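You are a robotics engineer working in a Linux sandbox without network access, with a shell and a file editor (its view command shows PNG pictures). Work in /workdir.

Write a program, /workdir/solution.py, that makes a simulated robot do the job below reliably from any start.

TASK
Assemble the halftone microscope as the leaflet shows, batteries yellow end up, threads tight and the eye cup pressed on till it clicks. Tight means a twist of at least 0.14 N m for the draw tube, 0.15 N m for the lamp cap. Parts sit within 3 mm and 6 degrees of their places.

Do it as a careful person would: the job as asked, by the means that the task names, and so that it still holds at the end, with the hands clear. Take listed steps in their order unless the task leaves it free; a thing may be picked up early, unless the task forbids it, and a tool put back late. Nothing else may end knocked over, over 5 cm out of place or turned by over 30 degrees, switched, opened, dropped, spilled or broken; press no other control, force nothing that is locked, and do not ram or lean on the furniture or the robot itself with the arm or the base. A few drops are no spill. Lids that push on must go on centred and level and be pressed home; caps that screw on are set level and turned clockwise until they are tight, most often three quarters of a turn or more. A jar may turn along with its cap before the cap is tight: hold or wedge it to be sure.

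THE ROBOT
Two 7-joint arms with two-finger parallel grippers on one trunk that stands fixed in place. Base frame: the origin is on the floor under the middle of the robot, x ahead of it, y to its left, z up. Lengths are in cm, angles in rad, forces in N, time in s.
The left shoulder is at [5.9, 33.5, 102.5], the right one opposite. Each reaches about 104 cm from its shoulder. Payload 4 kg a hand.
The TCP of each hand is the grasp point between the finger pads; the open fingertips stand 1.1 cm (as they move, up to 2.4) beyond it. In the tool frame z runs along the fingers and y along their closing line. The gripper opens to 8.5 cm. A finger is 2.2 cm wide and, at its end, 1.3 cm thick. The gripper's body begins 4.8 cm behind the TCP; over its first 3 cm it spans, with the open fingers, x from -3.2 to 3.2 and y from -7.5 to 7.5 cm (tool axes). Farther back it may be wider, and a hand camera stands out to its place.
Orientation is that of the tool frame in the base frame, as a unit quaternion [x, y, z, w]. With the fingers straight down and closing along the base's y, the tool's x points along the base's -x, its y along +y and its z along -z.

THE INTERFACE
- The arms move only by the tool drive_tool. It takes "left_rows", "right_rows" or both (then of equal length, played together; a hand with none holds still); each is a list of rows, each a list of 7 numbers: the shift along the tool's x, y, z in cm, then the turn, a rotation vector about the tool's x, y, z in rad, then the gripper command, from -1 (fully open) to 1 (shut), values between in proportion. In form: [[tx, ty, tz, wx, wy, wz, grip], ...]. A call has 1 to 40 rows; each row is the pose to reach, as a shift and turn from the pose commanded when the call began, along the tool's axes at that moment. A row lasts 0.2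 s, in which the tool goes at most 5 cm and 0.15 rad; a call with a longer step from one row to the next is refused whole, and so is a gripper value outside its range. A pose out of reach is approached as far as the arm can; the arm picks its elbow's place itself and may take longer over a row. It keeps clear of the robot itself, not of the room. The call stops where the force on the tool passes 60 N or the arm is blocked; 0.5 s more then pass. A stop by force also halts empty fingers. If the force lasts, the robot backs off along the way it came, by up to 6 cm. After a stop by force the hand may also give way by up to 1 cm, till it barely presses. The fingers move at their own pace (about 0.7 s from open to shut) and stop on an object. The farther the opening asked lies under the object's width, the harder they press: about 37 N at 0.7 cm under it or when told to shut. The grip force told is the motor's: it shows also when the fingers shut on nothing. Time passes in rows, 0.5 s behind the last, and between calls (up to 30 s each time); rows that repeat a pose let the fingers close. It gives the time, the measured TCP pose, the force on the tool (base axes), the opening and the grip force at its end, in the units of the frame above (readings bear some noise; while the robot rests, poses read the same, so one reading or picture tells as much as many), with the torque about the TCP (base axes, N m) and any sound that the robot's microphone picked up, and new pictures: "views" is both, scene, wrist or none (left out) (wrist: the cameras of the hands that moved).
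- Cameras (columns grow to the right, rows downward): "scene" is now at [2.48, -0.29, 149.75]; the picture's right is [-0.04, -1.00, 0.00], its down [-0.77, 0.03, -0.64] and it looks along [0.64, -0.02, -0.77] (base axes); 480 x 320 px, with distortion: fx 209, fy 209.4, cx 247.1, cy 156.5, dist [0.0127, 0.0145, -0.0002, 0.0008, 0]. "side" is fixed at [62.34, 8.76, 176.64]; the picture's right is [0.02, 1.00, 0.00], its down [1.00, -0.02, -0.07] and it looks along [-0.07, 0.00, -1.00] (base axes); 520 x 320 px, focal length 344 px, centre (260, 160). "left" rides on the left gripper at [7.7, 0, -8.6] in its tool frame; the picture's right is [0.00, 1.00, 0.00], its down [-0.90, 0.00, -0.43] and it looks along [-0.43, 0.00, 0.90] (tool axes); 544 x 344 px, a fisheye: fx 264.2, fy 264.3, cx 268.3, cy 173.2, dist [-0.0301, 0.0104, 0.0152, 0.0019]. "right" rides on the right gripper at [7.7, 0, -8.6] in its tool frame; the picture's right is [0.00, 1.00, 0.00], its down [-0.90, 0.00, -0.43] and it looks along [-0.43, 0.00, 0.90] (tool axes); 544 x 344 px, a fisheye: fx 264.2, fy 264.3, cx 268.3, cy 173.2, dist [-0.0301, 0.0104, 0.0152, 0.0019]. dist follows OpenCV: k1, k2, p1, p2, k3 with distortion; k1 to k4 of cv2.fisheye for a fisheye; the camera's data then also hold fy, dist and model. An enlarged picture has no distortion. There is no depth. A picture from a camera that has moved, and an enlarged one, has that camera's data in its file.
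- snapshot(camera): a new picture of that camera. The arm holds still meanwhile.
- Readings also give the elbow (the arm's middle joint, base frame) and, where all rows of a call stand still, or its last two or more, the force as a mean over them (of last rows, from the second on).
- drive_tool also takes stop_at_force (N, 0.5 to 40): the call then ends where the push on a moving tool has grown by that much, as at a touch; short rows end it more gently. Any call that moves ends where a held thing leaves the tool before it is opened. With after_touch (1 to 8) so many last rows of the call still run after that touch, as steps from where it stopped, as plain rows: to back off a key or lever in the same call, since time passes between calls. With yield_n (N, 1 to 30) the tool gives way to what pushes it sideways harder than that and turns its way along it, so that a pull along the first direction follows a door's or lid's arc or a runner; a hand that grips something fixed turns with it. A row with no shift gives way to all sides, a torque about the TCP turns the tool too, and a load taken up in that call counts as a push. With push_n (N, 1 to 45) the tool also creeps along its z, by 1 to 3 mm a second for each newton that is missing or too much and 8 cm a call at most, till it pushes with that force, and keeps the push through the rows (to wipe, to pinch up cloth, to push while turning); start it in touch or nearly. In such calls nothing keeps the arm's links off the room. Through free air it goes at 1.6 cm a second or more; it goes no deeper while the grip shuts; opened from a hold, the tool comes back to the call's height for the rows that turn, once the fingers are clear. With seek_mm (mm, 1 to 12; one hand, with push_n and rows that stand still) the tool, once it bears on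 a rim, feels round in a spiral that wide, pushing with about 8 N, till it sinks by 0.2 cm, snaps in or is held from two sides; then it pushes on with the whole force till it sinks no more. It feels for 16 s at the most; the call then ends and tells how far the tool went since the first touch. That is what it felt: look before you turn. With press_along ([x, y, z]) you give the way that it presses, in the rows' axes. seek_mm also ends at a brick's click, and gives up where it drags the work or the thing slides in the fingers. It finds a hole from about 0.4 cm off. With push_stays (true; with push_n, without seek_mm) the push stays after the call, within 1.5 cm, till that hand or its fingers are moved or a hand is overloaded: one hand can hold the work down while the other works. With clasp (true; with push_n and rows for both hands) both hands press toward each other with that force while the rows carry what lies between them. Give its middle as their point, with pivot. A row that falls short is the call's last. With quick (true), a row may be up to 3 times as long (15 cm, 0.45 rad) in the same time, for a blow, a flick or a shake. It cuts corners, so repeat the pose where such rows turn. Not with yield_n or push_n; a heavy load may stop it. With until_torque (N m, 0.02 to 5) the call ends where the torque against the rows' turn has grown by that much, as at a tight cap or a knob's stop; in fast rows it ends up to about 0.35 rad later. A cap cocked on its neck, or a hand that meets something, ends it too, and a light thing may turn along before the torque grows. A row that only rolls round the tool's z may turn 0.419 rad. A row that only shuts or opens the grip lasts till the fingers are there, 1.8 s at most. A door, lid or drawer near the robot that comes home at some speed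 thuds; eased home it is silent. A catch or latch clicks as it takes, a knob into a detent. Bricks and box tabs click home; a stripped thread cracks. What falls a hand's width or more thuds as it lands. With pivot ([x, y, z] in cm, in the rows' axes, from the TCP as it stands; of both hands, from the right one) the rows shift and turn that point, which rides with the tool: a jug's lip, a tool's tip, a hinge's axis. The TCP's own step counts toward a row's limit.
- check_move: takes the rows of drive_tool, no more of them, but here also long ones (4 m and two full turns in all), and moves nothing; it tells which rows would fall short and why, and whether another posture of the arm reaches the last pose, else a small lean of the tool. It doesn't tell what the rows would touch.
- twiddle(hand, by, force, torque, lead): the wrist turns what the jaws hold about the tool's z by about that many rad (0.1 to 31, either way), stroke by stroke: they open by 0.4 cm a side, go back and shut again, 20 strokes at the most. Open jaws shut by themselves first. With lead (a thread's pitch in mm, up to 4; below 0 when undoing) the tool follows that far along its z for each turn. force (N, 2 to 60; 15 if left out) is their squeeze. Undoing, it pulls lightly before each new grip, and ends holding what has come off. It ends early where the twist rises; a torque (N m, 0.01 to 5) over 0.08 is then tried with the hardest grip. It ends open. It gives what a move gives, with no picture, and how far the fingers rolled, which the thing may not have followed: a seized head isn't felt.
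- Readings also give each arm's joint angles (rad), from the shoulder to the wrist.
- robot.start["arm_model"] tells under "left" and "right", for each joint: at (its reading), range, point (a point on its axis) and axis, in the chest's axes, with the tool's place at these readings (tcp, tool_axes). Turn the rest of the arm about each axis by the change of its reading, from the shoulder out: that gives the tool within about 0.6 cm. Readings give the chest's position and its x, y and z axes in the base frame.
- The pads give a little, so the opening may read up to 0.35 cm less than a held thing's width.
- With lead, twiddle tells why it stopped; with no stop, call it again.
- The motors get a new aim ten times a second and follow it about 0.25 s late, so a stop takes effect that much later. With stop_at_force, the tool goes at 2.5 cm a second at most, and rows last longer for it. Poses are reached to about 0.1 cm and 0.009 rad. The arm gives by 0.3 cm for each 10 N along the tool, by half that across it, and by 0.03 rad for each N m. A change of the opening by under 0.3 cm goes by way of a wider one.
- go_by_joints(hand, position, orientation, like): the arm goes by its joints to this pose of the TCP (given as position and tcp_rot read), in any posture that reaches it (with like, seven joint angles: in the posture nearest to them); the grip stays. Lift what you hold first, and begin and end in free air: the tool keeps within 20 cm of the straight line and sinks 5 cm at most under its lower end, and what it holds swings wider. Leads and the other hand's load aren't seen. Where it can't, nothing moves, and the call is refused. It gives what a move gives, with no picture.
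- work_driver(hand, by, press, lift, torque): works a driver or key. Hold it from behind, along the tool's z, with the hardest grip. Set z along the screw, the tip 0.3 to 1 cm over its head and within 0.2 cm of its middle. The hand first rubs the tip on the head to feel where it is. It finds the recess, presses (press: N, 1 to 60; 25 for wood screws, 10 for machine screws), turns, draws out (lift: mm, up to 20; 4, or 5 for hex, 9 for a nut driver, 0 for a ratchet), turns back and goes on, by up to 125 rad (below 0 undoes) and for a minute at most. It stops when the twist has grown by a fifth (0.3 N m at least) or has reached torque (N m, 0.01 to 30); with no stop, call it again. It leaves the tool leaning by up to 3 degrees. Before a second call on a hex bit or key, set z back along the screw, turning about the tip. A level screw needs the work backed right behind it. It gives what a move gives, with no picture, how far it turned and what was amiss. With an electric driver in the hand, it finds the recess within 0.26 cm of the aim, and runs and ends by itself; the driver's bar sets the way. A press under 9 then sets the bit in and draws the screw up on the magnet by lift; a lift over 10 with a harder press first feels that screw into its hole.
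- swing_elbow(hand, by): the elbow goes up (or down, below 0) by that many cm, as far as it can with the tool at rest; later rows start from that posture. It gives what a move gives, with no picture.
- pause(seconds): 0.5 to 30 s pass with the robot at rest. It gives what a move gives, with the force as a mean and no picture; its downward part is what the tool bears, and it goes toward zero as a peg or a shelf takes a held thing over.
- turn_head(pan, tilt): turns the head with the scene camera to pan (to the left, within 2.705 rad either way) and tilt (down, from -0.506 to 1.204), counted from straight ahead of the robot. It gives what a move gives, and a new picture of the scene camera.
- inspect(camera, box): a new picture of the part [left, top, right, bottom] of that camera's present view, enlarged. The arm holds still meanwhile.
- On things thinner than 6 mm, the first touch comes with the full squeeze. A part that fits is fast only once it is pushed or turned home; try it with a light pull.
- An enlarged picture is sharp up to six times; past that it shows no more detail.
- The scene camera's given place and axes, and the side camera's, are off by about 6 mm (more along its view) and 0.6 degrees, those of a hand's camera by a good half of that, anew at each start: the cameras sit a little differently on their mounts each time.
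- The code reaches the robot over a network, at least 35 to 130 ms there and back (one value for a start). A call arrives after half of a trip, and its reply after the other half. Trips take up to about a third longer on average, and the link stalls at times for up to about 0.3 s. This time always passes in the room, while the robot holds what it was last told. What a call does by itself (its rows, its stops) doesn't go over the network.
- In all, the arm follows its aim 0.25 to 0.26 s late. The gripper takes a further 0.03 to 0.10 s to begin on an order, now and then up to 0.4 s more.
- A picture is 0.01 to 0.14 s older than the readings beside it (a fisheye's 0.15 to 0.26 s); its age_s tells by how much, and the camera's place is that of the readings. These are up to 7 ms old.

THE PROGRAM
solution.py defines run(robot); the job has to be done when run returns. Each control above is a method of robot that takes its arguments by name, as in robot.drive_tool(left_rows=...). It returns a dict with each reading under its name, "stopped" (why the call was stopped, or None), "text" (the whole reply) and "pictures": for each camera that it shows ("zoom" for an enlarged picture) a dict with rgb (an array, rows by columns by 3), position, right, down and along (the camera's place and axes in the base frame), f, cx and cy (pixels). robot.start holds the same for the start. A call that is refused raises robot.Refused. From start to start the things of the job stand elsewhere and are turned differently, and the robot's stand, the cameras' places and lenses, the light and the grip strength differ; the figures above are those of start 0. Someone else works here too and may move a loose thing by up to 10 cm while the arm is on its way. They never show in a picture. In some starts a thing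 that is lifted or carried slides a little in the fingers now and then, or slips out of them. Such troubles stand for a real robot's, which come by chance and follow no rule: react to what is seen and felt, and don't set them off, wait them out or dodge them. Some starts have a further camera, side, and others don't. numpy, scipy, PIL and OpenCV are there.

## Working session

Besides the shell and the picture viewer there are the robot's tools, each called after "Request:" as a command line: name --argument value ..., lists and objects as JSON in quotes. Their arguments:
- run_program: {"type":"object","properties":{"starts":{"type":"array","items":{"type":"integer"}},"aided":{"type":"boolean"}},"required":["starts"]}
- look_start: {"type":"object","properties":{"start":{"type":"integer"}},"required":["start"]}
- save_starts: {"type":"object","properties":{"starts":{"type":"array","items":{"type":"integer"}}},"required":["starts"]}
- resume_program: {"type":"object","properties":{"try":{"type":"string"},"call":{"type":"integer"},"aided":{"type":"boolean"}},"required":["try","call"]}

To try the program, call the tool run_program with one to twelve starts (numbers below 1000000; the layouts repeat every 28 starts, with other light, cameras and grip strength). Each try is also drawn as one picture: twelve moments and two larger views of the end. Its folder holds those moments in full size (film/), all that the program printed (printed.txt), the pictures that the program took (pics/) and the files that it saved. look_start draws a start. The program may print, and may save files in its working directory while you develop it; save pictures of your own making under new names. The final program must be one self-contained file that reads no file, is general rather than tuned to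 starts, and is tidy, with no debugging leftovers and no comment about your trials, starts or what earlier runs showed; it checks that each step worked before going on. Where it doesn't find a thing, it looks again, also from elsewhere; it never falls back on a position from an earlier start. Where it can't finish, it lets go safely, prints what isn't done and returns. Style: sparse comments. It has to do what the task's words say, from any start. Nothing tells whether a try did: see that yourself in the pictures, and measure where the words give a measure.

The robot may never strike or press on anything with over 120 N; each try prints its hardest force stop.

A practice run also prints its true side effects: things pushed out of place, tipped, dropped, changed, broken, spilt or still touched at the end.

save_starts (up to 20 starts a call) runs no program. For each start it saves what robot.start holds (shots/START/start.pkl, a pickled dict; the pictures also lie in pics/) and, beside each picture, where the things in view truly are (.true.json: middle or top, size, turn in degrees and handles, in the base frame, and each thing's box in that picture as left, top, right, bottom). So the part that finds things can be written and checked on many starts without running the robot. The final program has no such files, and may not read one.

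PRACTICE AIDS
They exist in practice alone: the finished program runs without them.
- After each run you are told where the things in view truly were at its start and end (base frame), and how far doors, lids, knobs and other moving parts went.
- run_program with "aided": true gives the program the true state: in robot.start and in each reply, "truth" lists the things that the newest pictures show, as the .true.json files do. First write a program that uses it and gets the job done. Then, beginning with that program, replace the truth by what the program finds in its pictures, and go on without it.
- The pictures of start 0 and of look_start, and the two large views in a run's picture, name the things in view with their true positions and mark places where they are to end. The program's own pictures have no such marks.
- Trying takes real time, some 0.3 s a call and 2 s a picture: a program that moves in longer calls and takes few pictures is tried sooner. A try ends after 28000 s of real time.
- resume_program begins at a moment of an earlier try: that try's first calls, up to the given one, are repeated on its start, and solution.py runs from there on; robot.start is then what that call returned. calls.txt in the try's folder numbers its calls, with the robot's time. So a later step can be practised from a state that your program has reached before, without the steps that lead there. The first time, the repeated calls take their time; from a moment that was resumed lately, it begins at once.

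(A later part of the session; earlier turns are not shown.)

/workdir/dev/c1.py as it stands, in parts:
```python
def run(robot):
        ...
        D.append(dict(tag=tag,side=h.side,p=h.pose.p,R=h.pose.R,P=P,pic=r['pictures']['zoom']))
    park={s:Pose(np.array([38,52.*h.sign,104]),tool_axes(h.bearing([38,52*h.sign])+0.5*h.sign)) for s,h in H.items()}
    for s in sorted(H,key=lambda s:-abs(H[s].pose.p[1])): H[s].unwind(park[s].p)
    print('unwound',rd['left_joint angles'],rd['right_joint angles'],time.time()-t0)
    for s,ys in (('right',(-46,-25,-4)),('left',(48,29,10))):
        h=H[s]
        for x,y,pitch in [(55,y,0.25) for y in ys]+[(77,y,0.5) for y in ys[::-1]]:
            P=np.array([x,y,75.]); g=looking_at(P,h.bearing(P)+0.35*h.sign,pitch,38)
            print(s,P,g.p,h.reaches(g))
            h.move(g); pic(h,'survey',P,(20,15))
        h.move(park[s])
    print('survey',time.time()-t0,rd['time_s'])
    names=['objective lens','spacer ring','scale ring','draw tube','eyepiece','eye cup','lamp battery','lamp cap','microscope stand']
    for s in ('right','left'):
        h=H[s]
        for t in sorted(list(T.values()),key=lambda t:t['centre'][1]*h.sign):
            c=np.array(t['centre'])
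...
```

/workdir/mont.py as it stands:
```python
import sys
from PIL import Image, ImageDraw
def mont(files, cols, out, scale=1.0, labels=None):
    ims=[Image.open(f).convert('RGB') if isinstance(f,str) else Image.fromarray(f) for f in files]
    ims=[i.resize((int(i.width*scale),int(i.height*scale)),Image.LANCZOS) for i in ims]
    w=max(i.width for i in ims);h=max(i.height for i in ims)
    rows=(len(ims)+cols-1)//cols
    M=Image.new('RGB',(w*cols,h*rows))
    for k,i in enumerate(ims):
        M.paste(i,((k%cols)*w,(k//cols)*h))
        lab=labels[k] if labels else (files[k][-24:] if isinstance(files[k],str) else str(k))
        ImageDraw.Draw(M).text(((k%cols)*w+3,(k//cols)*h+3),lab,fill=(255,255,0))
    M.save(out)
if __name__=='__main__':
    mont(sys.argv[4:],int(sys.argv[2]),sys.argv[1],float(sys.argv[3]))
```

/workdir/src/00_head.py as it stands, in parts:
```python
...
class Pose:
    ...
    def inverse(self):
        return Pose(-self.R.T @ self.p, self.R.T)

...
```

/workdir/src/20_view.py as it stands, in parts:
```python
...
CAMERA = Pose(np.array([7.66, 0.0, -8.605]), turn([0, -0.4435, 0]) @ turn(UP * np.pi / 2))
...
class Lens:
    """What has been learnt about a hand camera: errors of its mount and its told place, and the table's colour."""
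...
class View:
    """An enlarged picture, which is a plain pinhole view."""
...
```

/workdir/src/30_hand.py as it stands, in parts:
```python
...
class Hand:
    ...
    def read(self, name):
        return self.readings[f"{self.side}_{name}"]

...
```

Request:
run_program --starts '[0,8,15,18]' --aided true

```text
start 0: the program ran to its end; ended at 154 s after 116 calls; force stops 0; side effects: none; picture: runs/017_start0/film.png
truly, at the start (base frame, cm): microscope stand middle [67.7, -23.3, 79.8], turned -13.0 degrees; objective lens middle [51.9, 13.3, 75.2], turned -78.0 degrees; spacer ring middle [52.7, 30.5, 75.2], turned 87.0 degrees; scale ring middle [60.7, 5.6, 75.6], turned -105.0 degrees; eyepiece middle [63.7, 11.4, 76.9], turned -24.0 degrees; lamp battery middle [77.2, 29.6, 76.5], turned -90.0 degrees; lamp battery middle [66.1, 33.2, 76.5], turned 65.0 degrees; draw tube middle [75.7, 7.2, 76.9], turned -18.0 degrees; eye cup middle [54.6, -8.7, 75.0], turned 135.0 degrees; lamp cap middle [62.7, -4.1, 75.0], turned -82.0 degrees; microscope parts board middle [63.2, 15.1, 75.5], turned -89.0 degrees
truly, at the end (base frame, cm): microscope stand middle [67.7, -23.3, 79.8], turned -13.0 degrees; objective lens middle [51.9, 13.3, 75.2], turned -78.0 degrees; spacer ring middle [52.7, 30.5, 75.2], turned 87.0 degrees; scale ring middle [60.7, 5.6, 75.6], turned -105.0 degrees; eyepiece middle [63.7, 11.4, 76.9], turned -24.0 degrees; lamp battery middle [77.2, 29.6, 76.5], turned -90.0 degrees; lamp battery middle [66.1, 33.2, 76.5], turned 65.0 degrees; draw tube middle [75.7, 7.2, 76.9], turned -18.0 degrees; eye cup middle [54.6, -8.7, 75.0], turned 135.0 degrees; lamp cap middle [62.7, -4.1, 75.0], turned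 -82.0 degrees
truly, parts that move: plate cleaner flip lid turns from 0 (shut) to 140 (open) degrees: 125 at the start, 125 to 125 on the way, 125 at the end
unwound [-0.876, 0.192, -0.408, 1.682, 0.08, 1.283, 2.574] [-0.873, 0.194, -0.4, 1.681, 0.075, 1.283, 2.578] 2.1218652725219727
right [ 55. -46.  75.] [ 53.909 -45.255 103.607] True
right [ 55. -25.  75.] [ 53.7   -24.765 103.607] True
right [55. -4. 75.] [ 53.703  -4.25  103.607] True
right [77. -4. 75.] [ 68.65   -4.358 102.391] True
right [ 77. -25.  75.] [ 68.865 -23.085 102.391] True
right [ 77. -46.  75.] [ 69.764 -41.818 102.391] True
left [55. 48. 75.] [ 53.938  47.215 103.607] True
left [55. 29. 75.] [ 53.723  28.663 103.607] True
left [55. 10. 75.] [ 53.685  10.128 103.607] True
left [77. 10. 75.] [ 68.647   9.746 102.391] True
left [77. 29. 75.] [ 68.983  26.64  102.391] True
left [77. 48. 75.] [ 69.877  43.628 102.391] True
survey 33.158844232559204 45.8
all 110.4369740486145 154.2

start 8: the program ran to its end; ended at 176 s after 116 calls; force stops 0; side effects: none; picture: runs/017_start8/film.png
truly, at the start (base frame, cm): microscope stand middle [62.2, -30.4, 79.8], turned -174.0 degrees; objective lens middle [51.8, -6.1, 75.6], turned -150.0 degrees; spacer ring middle [50.1, -26.0, 74.7], turned -77.0 degrees; scale ring middle [67.4, -12.5, 74.7], turned -51.0 degrees; eyepiece middle [59.0, -12.7, 75.4], turned -170.0 degrees; lamp battery middle [48.4, -18.0, 76.5], turned 9.0 degrees; lamp battery middle [63.3, -6.4, 77.4], turned 102.0 degrees; draw tube middle [55.3, 20.4, 77.3], turned 173.0 degrees; eye cup middle [61.3, -19.2, 75.0], turned -55.0 degrees; lamp cap middle [47.6, 18.7, 75.9], turned 155.0 degrees; microscope parts board middle [58.3, 6.5, 75.5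], turned -82.0 degrees
truly, at the end (base frame, cm): microscope stand middle [62.2, -30.4, 79.8], turned -174.0 degrees; objective lens middle [51.8, -6.1, 75.6], turned -150.0 degrees; spacer ring middle [50.1, -26.0, 74.7], turned -77.0 degrees; scale ring middle [67.4, -12.5, 74.7], turned -51.0 degrees; eyepiece middle [59.0, -12.7, 75.4], turned -170.0 degrees; lamp battery middle [48.4, -18.0, 76.5], turned 9.0 degrees; lamp battery middle [63.3, -6.4, 77.4], turned 102.0 degrees; draw tube middle [55.3, 20.4, 77.3], turned 173.0 degrees; eye cup middle [61.3, -19.2, 75.0], turned -55.0 degrees; lamp cap middle [47.6, 18.7, 75.9], turned 155.0 degrees
truly, parts that move: plate cleaner flip lid turns from 0 (shut) to 140 (open) degrees: 125 at the start, 125 to 125 on the way, 125 at the end
unwound [-0.845, 0.19, -0.365, 1.681, 0.066, 1.285, 2.578] [-0.829, 0.192, -0.351, 1.679, 0.068, 1.286, 2.583] 7.996279954910278
right [ 55. -46.  75.] [ 53.911 -45.253 103.607] True
right [ 55. -25.  75.] [ 53.7   -24.767 103.607] True
right [55. -4. 75.] [ 53.704  -4.254 103.607] True
right [77. -4. 75.] [ 68.651  -4.374 102.391] True
right [ 77. -25.  75.] [ 68.864 -23.09  102.391] True
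right [ 77. -46.  75.] [ 69.768 -41.811 102.391] True
left [55. 48. 75.] [ 53.942  47.209 103.607] True
left [55. 29. 75.] [ 53.724  28.66  103.607] True
left [55. 10. 75.] [ 53.686  10.13  103.607] True
left [77. 10. 75.] [ 68.646   9.748 102.391] True
left [77. 29. 75.] [ 68.987  26.627 102.391] True
left [77. 48. 75.] [ 69.893  43.603 102.391] True
survey 40.990782022476196 63.2
all 121.29525518417358 176.1

start 15: the program ran to its end; ended at 141 s after 114 calls; force stops 0; side effects: none; picture: runs/017_start15/film.png
truly, at the start (base frame, cm): microscope stand middle [74.1, -26.5, 79.8], turned -121.0 degrees; objective lens middle [58.8, 22.1, 75.6], turned 161.0 degrees; spacer ring middle [61.9, -14.2, 74.7], turned -53.0 degrees; scale ring middle [78.2, -7.9, 74.7], turned -160.0 degrees; eyepiece middle [66.0, 20.2, 76.9], turned -14.0 degrees; lamp battery middle [74.7, 25.7, 76.5], turned 12.0 degrees; lamp battery middle [63.0, 4.8, 77.4], turned 144.0 degrees; draw tube middle [81.6, 11.8, 76.4], turned 110.0 degrees; eye cup middle [60.3, -3.1, 75.9], turned 163.0 degrees; lamp cap middle [60.2, 10.3, 75.9], turned -16.0 degrees; microscope parts board middle [69.0, 9.0, 75.5], turned -90.0 degrees
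truly, at the end (base frame, cm): microscope stand middle [74.1, -26.5, 79.8], turned -121.0 degrees; objective lens middle [58.8, 22.1, 75.6], turned 161.0 degrees; spacer ring middle [61.9, -14.2, 74.7], turned -53.0 degrees; scale ring middle [78.2, -7.9, 74.7], turned -160.0 degrees; eyepiece middle [66.0, 20.2, 76.9], turned -14.0 degrees; lamp battery middle [74.7, 25.7, 76.5], turned 12.0 degrees; lamp battery middle [63.0, 4.8, 77.4], turned 144.0 degrees; draw tube middle [81.6, 11.8, 76.4], turned 110.0 degrees; eye cup middle [60.3, -3.1, 75.9], turned 163.0 degrees; lamp cap middle [60.2, 10.3, 75.9], turned -16.0 degrees
truly, parts that move: plate cleaner flip lid turns from 0 (shut) to 140 (open) degrees: 125 at the start, 125 to 125 on the way, 125 at the end
unwound [-0.845, 0.19, -0.368, 1.682, 0.07, 1.283, 2.587] [-0.885, 0.197, -0.421, 1.679, 0.082, 1.285, 2.569] 2.2984583377838135
right [ 55. -46.  75.] [ 53.909 -45.255 103.607] True
right [ 55. -25.  75.] [ 53.7   -24.765 103.607] True
right [55. -4. 75.] [ 53.703  -4.25  103.607] True
right [77. -4. 75.] [ 68.65   -4.357 102.391] True
right [ 77. -25.  75.] [ 68.865 -23.084 102.391] True
right [ 77. -46.  75.] [ 69.764 -41.819 102.391] True
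left [55. 48. 75.] [ 53.938  47.215 103.607] True
left [55. 29. 75.] [ 53.723  28.664 103.607] True
left [55. 10. 75.] [ 53.686  10.129 103.607] True
left [77. 10. 75.] [ 68.646   9.752 102.391] True
left [77. 29. 75.] [ 68.982  26.642 102.391] True
left [77. 48. 75.] [ 69.879  43.626 102.391] True
survey 33.200167417526245 45.4
all 103.78469514846802 141.0

start 18: the program ran to its end; ended at 152 s after 116 calls; force stops 0; side effects: none; picture: runs/017_start18/film.png
truly, at the start (base frame, cm): microscope stand middle [63.7, -25.6, 79.8], turned 4.0 degrees; objective lens middle [57.8, 10.8, 75.6], turned -115.0 degrees; spacer ring middle [75.7, -20.2, 74.7], turned -104.0 degrees; scale ring middle [76.7, 3.1, 74.7], turned 107.0 degrees; eyepiece middle [52.2, 3.9, 76.0], turned -158.0 degrees; lamp battery middle [52.4, -1.8, 76.5], turned 121.0 degrees; lamp battery middle [67.3, 21.6, 74.7], turned -180.0 degrees; draw tube middle [73.8, 27.1, 76.4], turned -41.0 degrees; eye cup middle [63.3, -12.9, 75.0], turned -109.0 degrees; lamp cap middle [78.3, -4.3, 75.0], turned 129.0 degrees; microscope parts board middle [64.0, 4.0, 75.5], turned -90.0 degrees
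truly, at the end (base frame, cm): microscope stand middle [63.7, -25.6, 79.8], turned 4.0 degrees; objective lens middle [57.8, 10.8, 75.6], turned -115.0 degrees; spacer ring middle [75.7, -20.2, 74.7], turned -104.0 degrees; scale ring middle [76.7, 3.1, 74.7], turned 107.0 degrees; eyepiece middle [52.2, 3.9, 76.0], turned -158.0 degrees; lamp battery middle [52.4, -1.8, 76.5], turned 121.0 degrees; lamp battery middle [67.3, 21.6, 74.7], turned -180.0 degrees; draw tube middle [73.8, 27.1, 76.4], turned -41.0 degrees; eye cup middle [63.3, -12.9, 75.0], turned -109.0 degrees; lamp cap middle [78.3, -4.3, 75.0], turned 129.0 degrees
truly, parts that move: plate cleaner flip lid turns from 0 (shut) to 140 (open) degrees: 125 at the start, 125 to 125 on the way, 125 at the end
unwound [-0.899, 0.194, -0.431, 1.684, 0.086, 1.279, 2.567] [-0.899, 0.195, -0.435, 1.681, 0.082, 1.281, 2.571] 2.361764907836914
right [ 55. -46.  75.] [ 53.909 -45.255 103.607] True
right [ 55. -25.  75.] [ 53.701 -24.763 103.607] True
right [55. -4. 75.] [ 53.703  -4.247 103.607] True
right [77. -4. 75.] [ 68.65   -4.348 102.391] True
right [ 77. -25.  75.] [ 68.867 -23.078 102.391] True
right [ 77. -46.  75.] [ 69.765 -41.817 102.391] True
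left [55. 48. 75.] [ 53.938  47.215 103.607] True
left [55. 29. 75.] [ 53.723  28.662 103.607] True
left [55. 10. 75.] [ 53.685  10.127 103.607] True
left [77. 10. 75.] [ 68.647   9.743 102.391] True
left [77. 29. 75.] [ 68.984  26.637 102.391] True
left [77. 48. 75.] [ 69.879  43.625 102.391] True
survey 33.56794500350952 45.7
all 108.48071908950806 152.3
```

```bash
cd /workdir; ls runs; cat runs/*_start15/printed.txt | cut -c1-250
```

```text
002_start0
004_start0
005_start0
006_start0
007_start4
008_start4
009_start4
010_start4
011_start4
012_start4
013_start4
014_start4
015_start4
016_start4
017_start0
017_start15
017_start18
017_start8
unwound [-0.845, 0.19, -0.368, 1.682, 0.07, 1.283, 2.587] [-0.885, 0.197, -0.421, 1.679, 0.082, 1.285, 2.569] 2.2984583377838135
right [ 55. -46.  75.] [ 53.909 -45.255 103.607] True
right [ 55. -25.  75.] [ 53.7   -24.765 103.607] True
right [55. -4. 75.] [ 53.703  -4.25  103.607] True
right [77. -4. 75.] [ 68.65   -4.357 102.391] True
right [ 77. -25.  75.] [ 68.865 -23.084 102.391] True
right [ 77. -46.  75.] [ 69.764 -41.819 102.391] True
left [55. 48. 75.] [ 53.938  47.215 103.607] True
left [55. 29. 75.] [ 53.723  28.664 103.607] True
left [55. 10. 75.] [ 53.686  10.129 103.607] True
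left [77. 10. 75.] [ 68.646   9.752 102.391] True
left [77. 29. 75.] [ 68.982  26.642 102.391] True
left [77. 48. 75.] [ 69.879  43.626 102.391] True
survey 33.200167417526245 45.4
all 103.78469514846802 141.0
```

```bash
cd /workdir && sed -i 's/^            print(s,P,g.p,h.reaches(g))$//' dev/c1.py && cat src/*.py dev/dbg.py dev/c1.py > solution.py; du -sh runs/017_start0; df -h /workdir | tail -1
```

```text
48M	runs/017_start0
/dev/vda        252G  1.8G   80G   3% /
```

Request:
run_program --starts '[1,2,3,5,7,9,11,13,14,16,19,32]' --aided true

```text
start 1: the program ran to its end; ended at 145 s after 116 calls; force stops 0; side effects: none; picture: runs/018_start1/film.png
truly, at the start (base frame, cm): microscope stand middle [58.0, -15.2, 79.8], turned 92.0 degrees; objective lens middle [73.2, 9.8, 75.2], turned 168.0 degrees; spacer ring middle [53.4, 14.0, 75.6], turned 31.0 degrees; scale ring middle [78.1, 22.9, 74.7], turned -58.0 degrees; eyepiece middle [80.0, 16.6, 76.0], turned -9.0 degrees; lamp battery middle [63.0, 19.5, 77.4], turned -18.0 degrees; lamp battery middle [70.0, -8.9, 76.5], turned -137.0 degrees; draw tube middle [54.6, 6.0, 77.3], turned 26.0 degrees; eye cup middle [66.0, 37.2, 75.0], turned -52.0 degrees; lamp cap middle [76.8, 6.0, 75.0], turned -142.0 degrees; microscope parts board middle [62.2, 18.3, 75.5], turned -92.0 degrees
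truly, at the end (base frame, cm): microscope stand middle [58.0, -15.2, 79.8], turned 92.0 degrees; objective lens middle [73.2, 9.8, 75.2], turned 168.0 degrees; spacer ring middle [53.4, 14.0, 75.6], turned 31.0 degrees; scale ring middle [78.1, 22.9, 74.7], turned -58.0 degrees; eyepiece middle [80.0, 16.6, 76.0], turned -9.0 degrees; lamp battery middle [63.0, 19.5, 77.4], turned -18.0 degrees; lamp battery middle [70.0, -8.9, 76.5], turned -137.0 degrees; draw tube middle [54.6, 6.0, 77.3], turned 26.0 degrees; eye cup middle [66.0, 37.2, 75.0], turned -52.0 degrees; lamp cap middle [76.8, 6.0, 75.0], turned -142.0 degrees
unwound [-0.899, 0.194, -0.433, 1.682, 0.082, 1.281, 2.574] [-0.864, 0.192, -0.389, 1.681, 0.075, 1.285, 2.581] 2.452028274536133
survey 41.7429575920105 41.8
all 128.99299597740173 144.7

start 2: the program ran to its end; ended at 162 s after 116 calls; force stops 0; side effects: none; picture: runs/018_start2/film.png
truly, at the start (base frame, cm): microscope stand middle [57.7, -14.3, 79.8], turned 79.0 degrees; objective lens middle [68.0, -8.8, 74.7], turned 170.0 degrees; spacer ring middle [61.4, -3.5, 74.7], turned 123.0 degrees; scale ring middle [48.1, 30.4, 75.6], turned -58.0 degrees; eyepiece middle [55.4, 20.9, 76.9], turned 34.0 degrees; lamp battery middle [74.0, 24.9, 76.5], turned 105.0 degrees; lamp battery middle [52.1, 1.8, 77.4], turned -24.0 degrees; draw tube middle [69.5, 7.8, 76.8], turned 74.0 degrees; eye cup middle [67.6, -18.8, 75.0], turned -29.0 degrees; lamp cap middle [58.8, -26.0, 75.0], turned -44.0 degrees; microscope parts board middle [57.4, 15.0, 75.5], turned -93.0 degrees; leaflet middle [91.6, 10.2, 87.3], turned -83.0 degrees
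truly, at the end (base frame, cm): microscope stand middle [57.7, -14.3, 79.8], turned 79.0 degrees; objective lens middle [68.0, -8.8, 74.7], turned 170.0 degrees; spacer ring middle [61.4, -3.5, 74.7], turned 123.0 degrees; scale ring middle [48.1, 30.4, 75.6], turned -58.0 degrees; eyepiece middle [55.4, 20.9, 76.9], turned 34.0 degrees; lamp battery middle [74.0, 24.9, 76.5], turned 105.0 degrees; lamp battery middle [52.1, 1.8, 77.4], turned -24.0 degrees; draw tube middle [69.5, 7.8, 76.8], turned 74.0 degrees; eye cup middle [67.6, -18.8, 75.0], turned -29.0 degrees; lamp cap middle [58.8, -26.0, 75.0], turned -44.0 degrees
truly, parts that move: plate cleaner flip lid turns from 0 (shut) to 140 (open) degrees: 125 at the start, 125 to 125 on the way, 125 at the end
unwound [-0.808, 0.187, -0.325, 1.684, 0.063, 1.281, 2.588] [-0.869, 0.195, -0.4, 1.679, 0.077, 1.285, 2.576] 2.5802745819091797
survey 42.249287128448486 47.8
all 130.65066027641296 161.6

start 3: the program ran to its end; ended at 146 s after 116 calls; force stops 0; side effects: none; picture: runs/018_start3/film.png
truly, at the start (base frame, cm): microscope stand middle [69.2, -24.3, 79.8], turned -81.0 degrees; objective lens middle [71.2, 12.6, 75.6], turned 69.0 degrees; spacer ring middle [68.1, -13.1, 74.7], turned 121.0 degrees; scale ring middle [58.7, -3.3, 74.7], turned 39.0 degrees; eyepiece middle [81.8, 11.8, 76.0], turned 47.0 degrees; lamp battery middle [63.8, 28.3, 77.4], turned -35.0 degrees; lamp battery middle [68.6, 24.2, 77.4], turned -179.0 degrees; draw tube middle [58.5, 33.7, 76.4], turned -19.0 degrees; eye cup middle [64.8, -2.4, 75.5], turned 166.0 degrees; lamp cap middle [71.5, 38.6, 75.0], turned 107.0 degrees; microscope parts board middle [69.0, 14.0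, 75.5], turned -90.0 degrees
truly, at the end (base frame, cm): microscope stand middle [69.2, -24.3, 79.8], turned -81.0 degrees; objective lens middle [71.2, 12.6, 75.6], turned 69.0 degrees; spacer ring middle [68.1, -13.1, 74.7], turned 121.0 degrees; scale ring middle [58.7, -3.3, 74.7], turned 39.0 degrees; eyepiece middle [81.8, 11.8, 76.0], turned 47.0 degrees; lamp battery middle [63.8, 28.3, 77.4], turned -35.0 degrees; lamp battery middle [68.6, 24.2, 77.4], turned -179.0 degrees; draw tube middle [58.5, 33.7, 76.4], turned -19.0 degrees; eye cup middle [64.8, -2.4, 75.5], turned 166.0 degrees; lamp cap middle [71.5, 38.6, 75.0], turned 107.0 degrees
unwound [-0.887, 0.194, -0.417, 1.682, 0.08, 1.281, 2.567] [-0.878, 0.194, -0.407, 1.681, 0.075, 1.285, 2.578] 2.399880886077881
survey 42.62266445159912 41.8
all 120.79915523529053 145.6

start 5: the program ran to its end; ended at 179 s after 116 calls; force stops 0; side effects: none; picture: runs/018_start5/film.png
truly, at the start (base frame, cm): microscope stand middle [62.1, -42.2, 79.8], turned 158.0 degrees; objective lens middle [56.8, 22.6, 74.7], turned -90.0 degrees; spacer ring middle [66.4, -28.1, 74.7], turned -84.0 degrees; scale ring middle [77.0, -23.9, 74.7], turned 161.0 degrees; eyepiece middle [77.6, -3.6, 76.0], turned 60.0 degrees; lamp battery middle [53.3, 14.8, 76.5], turned -122.0 degrees; lamp battery middle [62.3, -13.6, 77.4], turned 166.0 degrees; draw tube middle [76.6, 8.7, 76.4], turned -88.0 degrees; eye cup middle [69.0, 14.8, 75.6], turned -168.0 degrees; lamp cap middle [56.3, -24.9, 75.0], turned 88.0 degrees
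truly, at the end (base frame, cm): microscope stand middle [62.1, -42.2, 79.8], turned 158.0 degrees; objective lens middle [56.8, 22.6, 74.7], turned -90.0 degrees; spacer ring middle [66.4, -28.1, 74.7], turned -84.0 degrees; scale ring middle [77.0, -23.9, 74.7], turned 161.0 degrees; eyepiece middle [77.6, -3.6, 76.0], turned 60.0 degrees; lamp battery middle [53.3, 14.8, 76.5], turned -122.0 degrees; lamp battery middle [62.3, -13.6, 77.4], turned 166.0 degrees; draw tube middle [76.6, 8.7, 76.4], turned -88.0 degrees; eye cup middle [69.0, 14.8, 75.6], turned -168.0 degrees; lamp cap middle [56.3, -24.9, 75.0], turned 88.0 degrees
truly, parts that move: plate cleaner flip lid turns from 0 (shut) to 140 (open) degrees: 125 at the start, 125 to 125 on the way, 125 at the end
unwound [-0.836, 0.192, -0.354, 1.681, 0.066, 1.285, 2.583] [-0.848, 0.188, -0.372, 1.684, 0.072, 1.281, 2.578] 11.525713443756104
survey 52.65156579017639 70.2
all 138.08533215522766 179.4

start 7: the program ran to its end; ended at 154 s after 116 calls; force stops 0; side effects: none; picture: runs/018_start7/film.png
truly, at the start (base frame, cm): microscope stand middle [64.8, -13.1, 79.8], turned 69.0 degrees; objective lens middle [69.3, 36.1, 74.7], turned 41.0 degrees; spacer ring middle [74.5, 0.3, 74.7], turned -67.0 degrees; scale ring middle [55.3, 31.3, 74.7], turned 103.0 degrees; eyepiece middle [55.7, 14.0, 76.9], turned 45.0 degrees; lamp battery middle [51.4, -0.9, 77.4], turned 166.0 degrees; lamp battery middle [51.7, 19.7, 77.4], turned -107.0 degrees; draw tube middle [74.9, 25.9, 76.4], turned -56.0 degrees; eye cup middle [69.1, 18.1, 75.5], turned 116.0 degrees; lamp cap middle [48.4, -15.8, 75.0], turned -141.0 degrees; microscope parts board middle [57.2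, 13.2, 75.5], turned -87.0 degrees
truly, at the end (base frame, cm): microscope stand middle [64.8, -13.1, 79.8], turned 69.0 degrees; objective lens middle [69.3, 36.1, 74.7], turned 41.0 degrees; spacer ring middle [74.5, 0.3, 74.7], turned -67.0 degrees; scale ring middle [55.3, 31.3, 74.7], turned 103.0 degrees; eyepiece middle [55.7, 14.0, 76.9], turned 45.0 degrees; lamp battery middle [51.4, -0.9, 77.4], turned 166.0 degrees; lamp battery middle [51.7, 19.7, 77.4], turned -107.0 degrees; draw tube middle [74.9, 25.9, 76.4], turned -56.0 degrees; eye cup middle [69.1, 18.1, 75.5], turned 116.0 degrees; lamp cap middle [48.4, -15.8, 75.0], turned -141.0 degrees
truly, parts that move: plate cleaner flip lid turns from 0 (shut) to 140 (open) degrees: 125 at the start, 125 to 125 on the way, 125 at the end
unwound [-0.827, 0.187, -0.346, 1.684, 0.063, 1.281, 2.587] [-0.81, 0.183, -0.325, 1.686, 0.061, 1.279, 2.592] 2.327239513397217
survey 36.45424842834473 46.0
all 127.50471448898315 154.3

start 9: the program ran to its end; ended at 190 s after 116 calls; force stops 0; side effects: none; picture: runs/018_start9/film.png
truly, at the start (base frame, cm): microscope stand middle [64.4, -39.0, 79.8], turned 40.0 degrees; objective lens middle [78.7, 12.0, 74.7], turned 70.0 degrees; spacer ring middle [63.6, -26.5, 74.7], turned 56.0 degrees; scale ring middle [52.8, -8.8, 75.2], turned -165.0 degrees; eyepiece middle [54.8, 22.2, 76.0], turned -112.0 degrees; lamp battery middle [60.4, 9.6, 77.4], turned -175.0 degrees; lamp battery middle [73.6, -13.8, 76.5], turned -31.0 degrees; draw tube middle [56.3, -24.7, 76.4], turned 22.0 degrees; eye cup middle [56.8, 1.9, 75.9], turned 161.0 degrees; lamp cap middle [54.5, 17.2, 75.9], turned -166.0 degrees
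truly, at the end (base frame, cm): microscope stand middle [64.4, -39.0, 79.8], turned 40.0 degrees; objective lens middle [78.7, 12.0, 74.7], turned 70.0 degrees; spacer ring middle [63.6, -26.5, 74.7], turned 56.0 degrees; scale ring middle [52.8, -8.8, 75.2], turned -165.0 degrees; eyepiece middle [54.8, 22.2, 76.0], turned -112.0 degrees; lamp battery middle [60.4, 9.6, 77.4], turned -175.0 degrees; lamp battery middle [73.6, -13.8, 76.5], turned -31.0 degrees; draw tube middle [56.3, -24.7, 76.4], turned 22.0 degrees; eye cup middle [56.8, 1.9, 75.9], turned 161.0 degrees; lamp cap middle [54.5, 17.2, 75.9], turned -166.0 degrees
unwound [-0.82, 0.187, -0.337, 1.684, 0.065, 1.279, 2.588] [-0.85, 0.192, -0.374, 1.681, 0.068, 1.285, 2.573] 11.431629180908203
survey 48.52949261665344 76.2
all 143.58376359939575 190.1

start 11: the program ran to its end; ended at 158 s after 116 calls; force stops 0; side effects: none; picture: runs/018_start11/film.png
truly, at the start (base frame, cm): microscope stand middle [58.6, -8.6, 79.8], turned 177.0 degrees; objective lens middle [55.5, 22.7, 75.6], turned 179.0 degrees; spacer ring middle [58.5, -21.6, 74.7], turned 161.0 degrees; scale ring middle [48.1, 35.8, 74.7], turned 0.0 degrees; eyepiece middle [73.9, 25.2, 76.0], turned 82.0 degrees; lamp battery middle [73.1, 5.8, 76.5], turned 117.0 degrees; lamp battery middle [68.9, -11.3, 76.5], turned -178.0 degrees; draw tube middle [46.9, 4.4, 76.8], turned 64.0 degrees; eye cup middle [75.0, 17.5, 75.0], turned -43.0 degrees; lamp cap middle [54.0, 7.0, 75.9], turned -110.0 degrees; microscope parts board middle [58.7, 16.1, 75.5], turned -87.0 degrees
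truly, at the end (base frame, cm): microscope stand middle [58.6, -8.6, 79.8], turned 177.0 degrees; objective lens middle [55.5, 22.7, 75.6], turned 179.0 degrees; spacer ring middle [58.5, -21.6, 74.7], turned 161.0 degrees; scale ring middle [48.1, 35.8, 74.7], turned 0.0 degrees; eyepiece middle [73.9, 25.2, 76.0], turned 82.0 degrees; lamp battery middle [73.1, 5.8, 76.5], turned 117.0 degrees; lamp battery middle [68.9, -11.3, 76.5], turned -178.0 degrees; draw tube middle [46.9, 4.4, 76.8], turned 64.0 degrees; eye cup middle [75.0, 17.5, 75.0], turned -43.0 degrees; lamp cap middle [54.0, 7.0, 75.9], turned -110.0 degrees
truly, parts that move: plate cleaner flip lid turns from 0 (shut) to 140 (open) degrees: 125 at the start, 125 to 125 on the way, 125 at the end
unwound [-0.867, 0.192, -0.394, 1.682, 0.077, 1.281, 2.576] [-0.892, 0.197, -0.429, 1.681, 0.086, 1.285, 2.569] 2.420987606048584
survey 43.05686330795288 44.9
all 124.69663453102112 158.0

start 13: the program ran to its end; ended at 166 s after 116 calls; force stops 0; side effects: none; picture: runs/018_start13/film.png
truly, at the start (base frame, cm): microscope stand middle [60.8, -28.1, 79.8], turned 104.0 degrees; objective lens middle [57.8, 2.7, 75.6], turned -78.0 degrees; spacer ring middle [62.8, -16.2, 74.7], turned -7.0 degrees; scale ring middle [63.3, -5.9, 75.6], turned -128.0 degrees; eyepiece middle [52.1, 27.5, 75.4], turned 8.0 degrees; lamp battery middle [65.1, 24.2, 76.5], turned 76.0 degrees; lamp battery middle [63.2, 3.5, 77.4], turned -115.0 degrees; draw tube middle [72.8, -23.9, 76.4], turned 14.0 degrees; eye cup middle [78.3, 0.4, 75.0], turned 105.0 degrees; lamp cap middle [75.7, 21.7, 75.0], turned 93.0 degrees; microscope parts board middle [62.8, 8.3, 75.5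], turned -91.0 degrees
truly, at the end (base frame, cm): microscope stand middle [60.8, -28.1, 79.8], turned 104.0 degrees; objective lens middle [57.8, 2.7, 75.6], turned -78.0 degrees; spacer ring middle [62.8, -16.2, 74.7], turned -7.0 degrees; scale ring middle [63.3, -5.9, 75.6], turned -128.0 degrees; eyepiece middle [52.1, 27.5, 75.4], turned 8.0 degrees; lamp battery middle [65.1, 24.2, 76.5], turned 76.0 degrees; lamp battery middle [63.2, 3.5, 77.4], turned -115.0 degrees; draw tube middle [72.8, -23.9, 76.4], turned 14.0 degrees; eye cup middle [78.3, 0.4, 75.0], turned 105.0 degrees; lamp cap middle [75.7, 21.7, 75.0], turned 93.0 degrees
truly, parts that move: plate cleaner flip lid turns from 0 (shut) to 140 (open) degrees: 125 at the start, 125 to 125 on the way, 125 at the end
unwound [-0.855, 0.19, -0.377, 1.681, 0.07, 1.283, 2.583] [-0.873, 0.192, -0.403, 1.682, 0.08, 1.281, 2.578] 2.5258841514587402
survey 37.97951316833496 49.7
all 130.17444968223572 166.0

start 14: the program ran to its end; ended at 156 s after 116 calls; force stops 0; side effects: none; picture: runs/018_start14/film.png
truly, at the start (base frame, cm): microscope stand middle [66.9, -28.8, 79.8], turned 13.0 degrees; objective lens middle [75.4, -4.8, 74.7], turned 177.0 degrees; spacer ring middle [54.8, -22.8, 74.7], turned 93.0 degrees; scale ring middle [56.8, 20.5, 75.6], turned 162.0 degrees; eyepiece middle [74.2, 9.9, 75.4], turned -87.0 degrees; lamp battery middle [66.3, -7.0, 76.5], turned 112.0 degrees; lamp battery middle [59.9, 27.5, 76.5], turned -13.0 degrees; draw tube middle [65.0, -14.0, 76.4], turned 71.0 degrees; eye cup middle [51.3, 30.7, 75.0], turned -87.0 degrees; lamp cap middle [49.3, -24.4, 75.0], turned -113.0 degrees; microscope parts board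 middle [59.0, 9.0, 75.5], turned -90.0 degrees
truly, at the end (base frame, cm): microscope stand middle [66.9, -28.8, 79.8], turned 13.0 degrees; objective lens middle [75.4, -4.8, 74.7], turned 177.0 degrees; spacer ring middle [54.8, -22.8, 74.7], turned 93.0 degrees; scale ring middle [56.8, 20.5, 75.6], turned 162.0 degrees; eyepiece middle [74.2, 9.9, 75.4], turned -87.0 degrees; lamp battery middle [66.3, -7.0, 76.5], turned 112.0 degrees; lamp battery middle [59.9, 27.5, 76.5], turned -13.0 degrees; draw tube middle [65.0, -14.0, 76.4], turned 71.0 degrees; eye cup middle [51.3, 30.7, 75.0], turned -87.0 degrees; lamp cap middle [49.3, -24.4, 75.0], turned -113.0 degrees
truly, parts that move: plate cleaner flip lid turns from 0 (shut) to 140 (open) degrees: 125 at the start, 125 to 125 on the way, 125 at the end
unwound [-0.853, 0.19, -0.38, 1.682, 0.075, 1.281, 2.574] [-0.871, 0.192, -0.403, 1.682, 0.08, 1.281, 2.578] 2.5521647930145264
survey 36.24761939048767 46.6
all 129.02217531204224 155.7

start 16: the program ran to its end; ended at 178 s after 116 calls; force stops 0; side effects: none; picture: runs/018_start16/film.png
truly, at the start (base frame, cm): microscope stand middle [63.1, -34.7, 79.8], turned -93.0 degrees; objective lens middle [56.4, 15.5, 74.7], turned 74.0 degrees; spacer ring middle [53.8, -39.7, 74.7], turned 3.0 degrees; scale ring middle [47.8, -23.8, 74.7], turned -13.0 degrees; eyepiece middle [60.8, -14.9, 76.9], turned 166.0 degrees; lamp battery middle [55.8, -18.1, 76.5], turned 112.0 degrees; lamp battery middle [59.2, -7.1, 77.4], turned 17.0 degrees; draw tube middle [69.3, 15.4, 76.8], turned 159.0 degrees; eye cup middle [69.6, -17.6, 75.4], turned -147.0 degrees; lamp cap middle [50.6, -14.1, 75.9], turned -93.0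 degrees; microscope parts board middle [59.0, -1.0, 75.5], turned -90.0 degrees
truly, at the end (base frame, cm): microscope stand middle [63.1, -34.7, 79.8], turned -93.0 degrees; objective lens middle [56.4, 15.5, 74.7], turned 74.0 degrees; spacer ring middle [53.8, -39.7, 74.7], turned 3.0 degrees; scale ring middle [47.8, -23.8, 74.7], turned -13.0 degrees; eyepiece middle [60.8, -14.9, 76.9], turned 166.0 degrees; lamp battery middle [55.8, -18.1, 76.5], turned 112.0 degrees; lamp battery middle [59.2, -7.1, 77.4], turned 17.0 degrees; draw tube middle [69.3, 15.4, 76.8], turned 159.0 degrees; eye cup middle [69.6, -17.6, 75.4], turned -147.0 degrees; lamp cap middle [50.6, -14.1, 75.9], turned -93.0 degrees
truly, parts that move: plate cleaner flip lid turns from 0 (shut) to 140 (open) degrees: 125 at the start, 125 to 125 on the way, 125 at the end
unwound [-0.843, 0.188, -0.363, 1.684, 0.07, 1.281, 2.574] [-0.841, 0.19, -0.361, 1.681, 0.066, 1.285, 2.576] 7.820642948150635
survey 45.65230751037598 61.0
all 128.67324805259705 178.3

start 19: the program ran to its end; ended at 151 s after 116 calls; force stops 0; side effects: none; picture: runs/018_start19/film.png
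truly, at the start (base frame, cm): microscope stand middle [66.6, -27.6, 79.8], turned 152.0 degrees; objective lens middle [62.2, 26.7, 75.6], turned 136.0 degrees; spacer ring middle [67.9, 12.2, 75.6], turned 131.0 degrees; scale ring middle [75.2, -10.7, 74.7], turned -75.0 degrees; eyepiece middle [56.6, 8.9, 76.0], turned 82.0 degrees; lamp battery middle [60.2, 0.3, 76.5], turned -65.0 degrees; lamp battery middle [65.9, 1.8, 77.4], turned -151.0 degrees; draw tube middle [70.4, 20.4, 77.3], turned -151.0 degrees; eye cup middle [62.4, -14.1, 75.0], turned 26.0 degrees; lamp cap middle [84.7, 29.6, 75.0], turned -161.0 degrees; microscope parts board middle [69.0, 15.6, 75.5], turned -93.0 degrees
truly, at the end (base frame, cm): microscope stand middle [66.6, -27.6, 79.8], turned 152.0 degrees; objective lens middle [62.2, 26.7, 75.6], turned 136.0 degrees; spacer ring middle [67.9, 12.2, 75.6], turned 131.0 degrees; scale ring middle [75.2, -10.7, 74.7], turned -75.0 degrees; eyepiece middle [56.6, 8.9, 76.0], turned 82.0 degrees; lamp battery middle [60.2, 0.3, 76.5], turned -65.0 degrees; lamp battery middle [65.9, 1.8, 77.4], turned -151.0 degrees; draw tube middle [70.4, 20.4, 77.3], turned -151.0 degrees; eye cup middle [62.4, -14.1, 75.0], turned 26.0 degrees; lamp cap middle [84.7, 29.6, 75.0], turned -161.0 degrees
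unwound [-0.826, 0.19, -0.346, 1.679, 0.068, 1.286, 2.583] [-0.881, 0.197, -0.417, 1.679, 0.084, 1.286, 2.573] 3.2110090255737305
survey 40.32263207435608 44.8
all 127.60817646980286 150.6

start 32: the program ran to its end; ended at 178 s after 116 calls; force stops 0; side effects: none; picture: runs/018_start32/film.png
truly, at the start (base frame, cm): microscope stand middle [60.2, -41.6, 79.8], turned 50.0 degrees; objective lens middle [48.8, -18.4, 74.7], turned -34.0 degrees; spacer ring middle [57.6, -23.0, 74.7], turned -80.0 degrees; scale ring middle [54.6, 6.8, 75.6], turned 89.0 degrees; eyepiece middle [62.7, -18.2, 76.0], turned -37.0 degrees; lamp battery middle [71.5, -6.4, 76.5], turned 51.0 degrees; lamp battery middle [71.0, -24.6, 76.5], turned -57.0 degrees; draw tube middle [76.8, -30.9, 76.4], turned -42.0 degrees; eye cup middle [47.6, 4.1, 75.6], turned 162.0 degrees; lamp cap middle [47.1, -13.3, 75.5], turned 162.0 degrees
truly, at the end (base frame, cm): microscope stand middle [60.2, -41.6, 79.8], turned 50.0 degrees; objective lens middle [48.8, -18.4, 74.7], turned -34.0 degrees; spacer ring middle [57.6, -23.0, 74.7], turned -80.0 degrees; scale ring middle [54.6, 6.8, 75.6], turned 89.0 degrees; eyepiece middle [62.7, -18.2, 76.0], turned -37.0 degrees; lamp battery middle [71.5, -6.4, 76.5], turned 51.0 degrees; lamp battery middle [71.0, -24.6, 76.5], turned -57.0 degrees; draw tube middle [76.8, -30.9, 76.4], turned -42.0 degrees; eye cup middle [47.6, 4.1, 75.6], turned 162.0 degrees; lamp cap middle [47.1, -13.3, 75.5], turned 162.0 degrees
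truly, parts that move: plate cleaner flip lid turns from 0 (shut) to 140 (open) degrees: 125 at the start, 125 to 125 on the way, 125 at the end
unwound [-0.843, 0.19, -0.363, 1.682, 0.068, 1.281, 2.581] [-0.834, 0.192, -0.354, 1.681, 0.066, 1.285, 2.583] 10.699995756149292
survey 48.75232291221619 65.3
all 130.28912663459778 177.7
```

```bash
cd /workdir && cat >> dev/env.py <<'E'
DATA={int(p.split('start')[1].split('/')[0]):p for p in glob.glob('/workdir/runs/01[78]_start*/data.pkl')}
NAME={'lamp battery':'battery'}
def load(s):
    d=pickle.load(open(DATA[s],'rb')); lens={k:Lens() for k in ('left','right')}; V=[]
    for e in d['D']:
        v=View(e['pic'],lens[e['side']]); v.tag,v.side,v.P,v.tcp=e['tag'],e['side'],e['P'],Pose(e['p'],e['R']); V.append(v)
    for k in lens: lens[k].offset=np.mean([(v.told*CAMERA.inverse()).p-v.tcp.p for v in V if v.side==k],axis=0)
    T=[]
    for t in d['T']:
        t=dict(t); t['name']=NAME.get(t['name'],t['name']); t['centre']=np.array(t['centre'])
        if not any(u['name']==t['name'] and np.linalg.norm(u['centre']-t['centre'])<1 for u in T): T.append(t)
    return V,T,lens
def sheet(ims,cols,out,w=None):
    h=max(i.shape[0] for i in ims); W=max(i.shape[1] for i in ims)
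    ims=[np.pad(i if i.ndim==3 else np.dstack([i]*3),((0,h-i.shape[0]),(0,W-i.shape[1]),(0,0))) for i in ims]
    ims+=[np.zeros_like(ims[0])]*(-len(ims)%cols)
    im=np.vstack([np.hstack(ims[k:k+cols]) for k in range(0,len(ims),cols)])
    if w: im=cv2.resize(im,None,fx=w/im.shape[1],fy=w/im.shape[1],interpolation=cv2.INTER_AREA)
    cv2.imwrite(out,im[...,::-1])
E
python3 - <<'E'
exec(open('dev/env.py').read())
V,T,L=load(19)
S=[v for v in V if v.tag=='survey']
print([v.rgb.shape for v in S][:2], S[0].f)
sheet([v.rgb for v in S],3,'v/a.png',1500)
E
```

```text
[(544, 544, 3), (544, 544, 3)] 432.7
```

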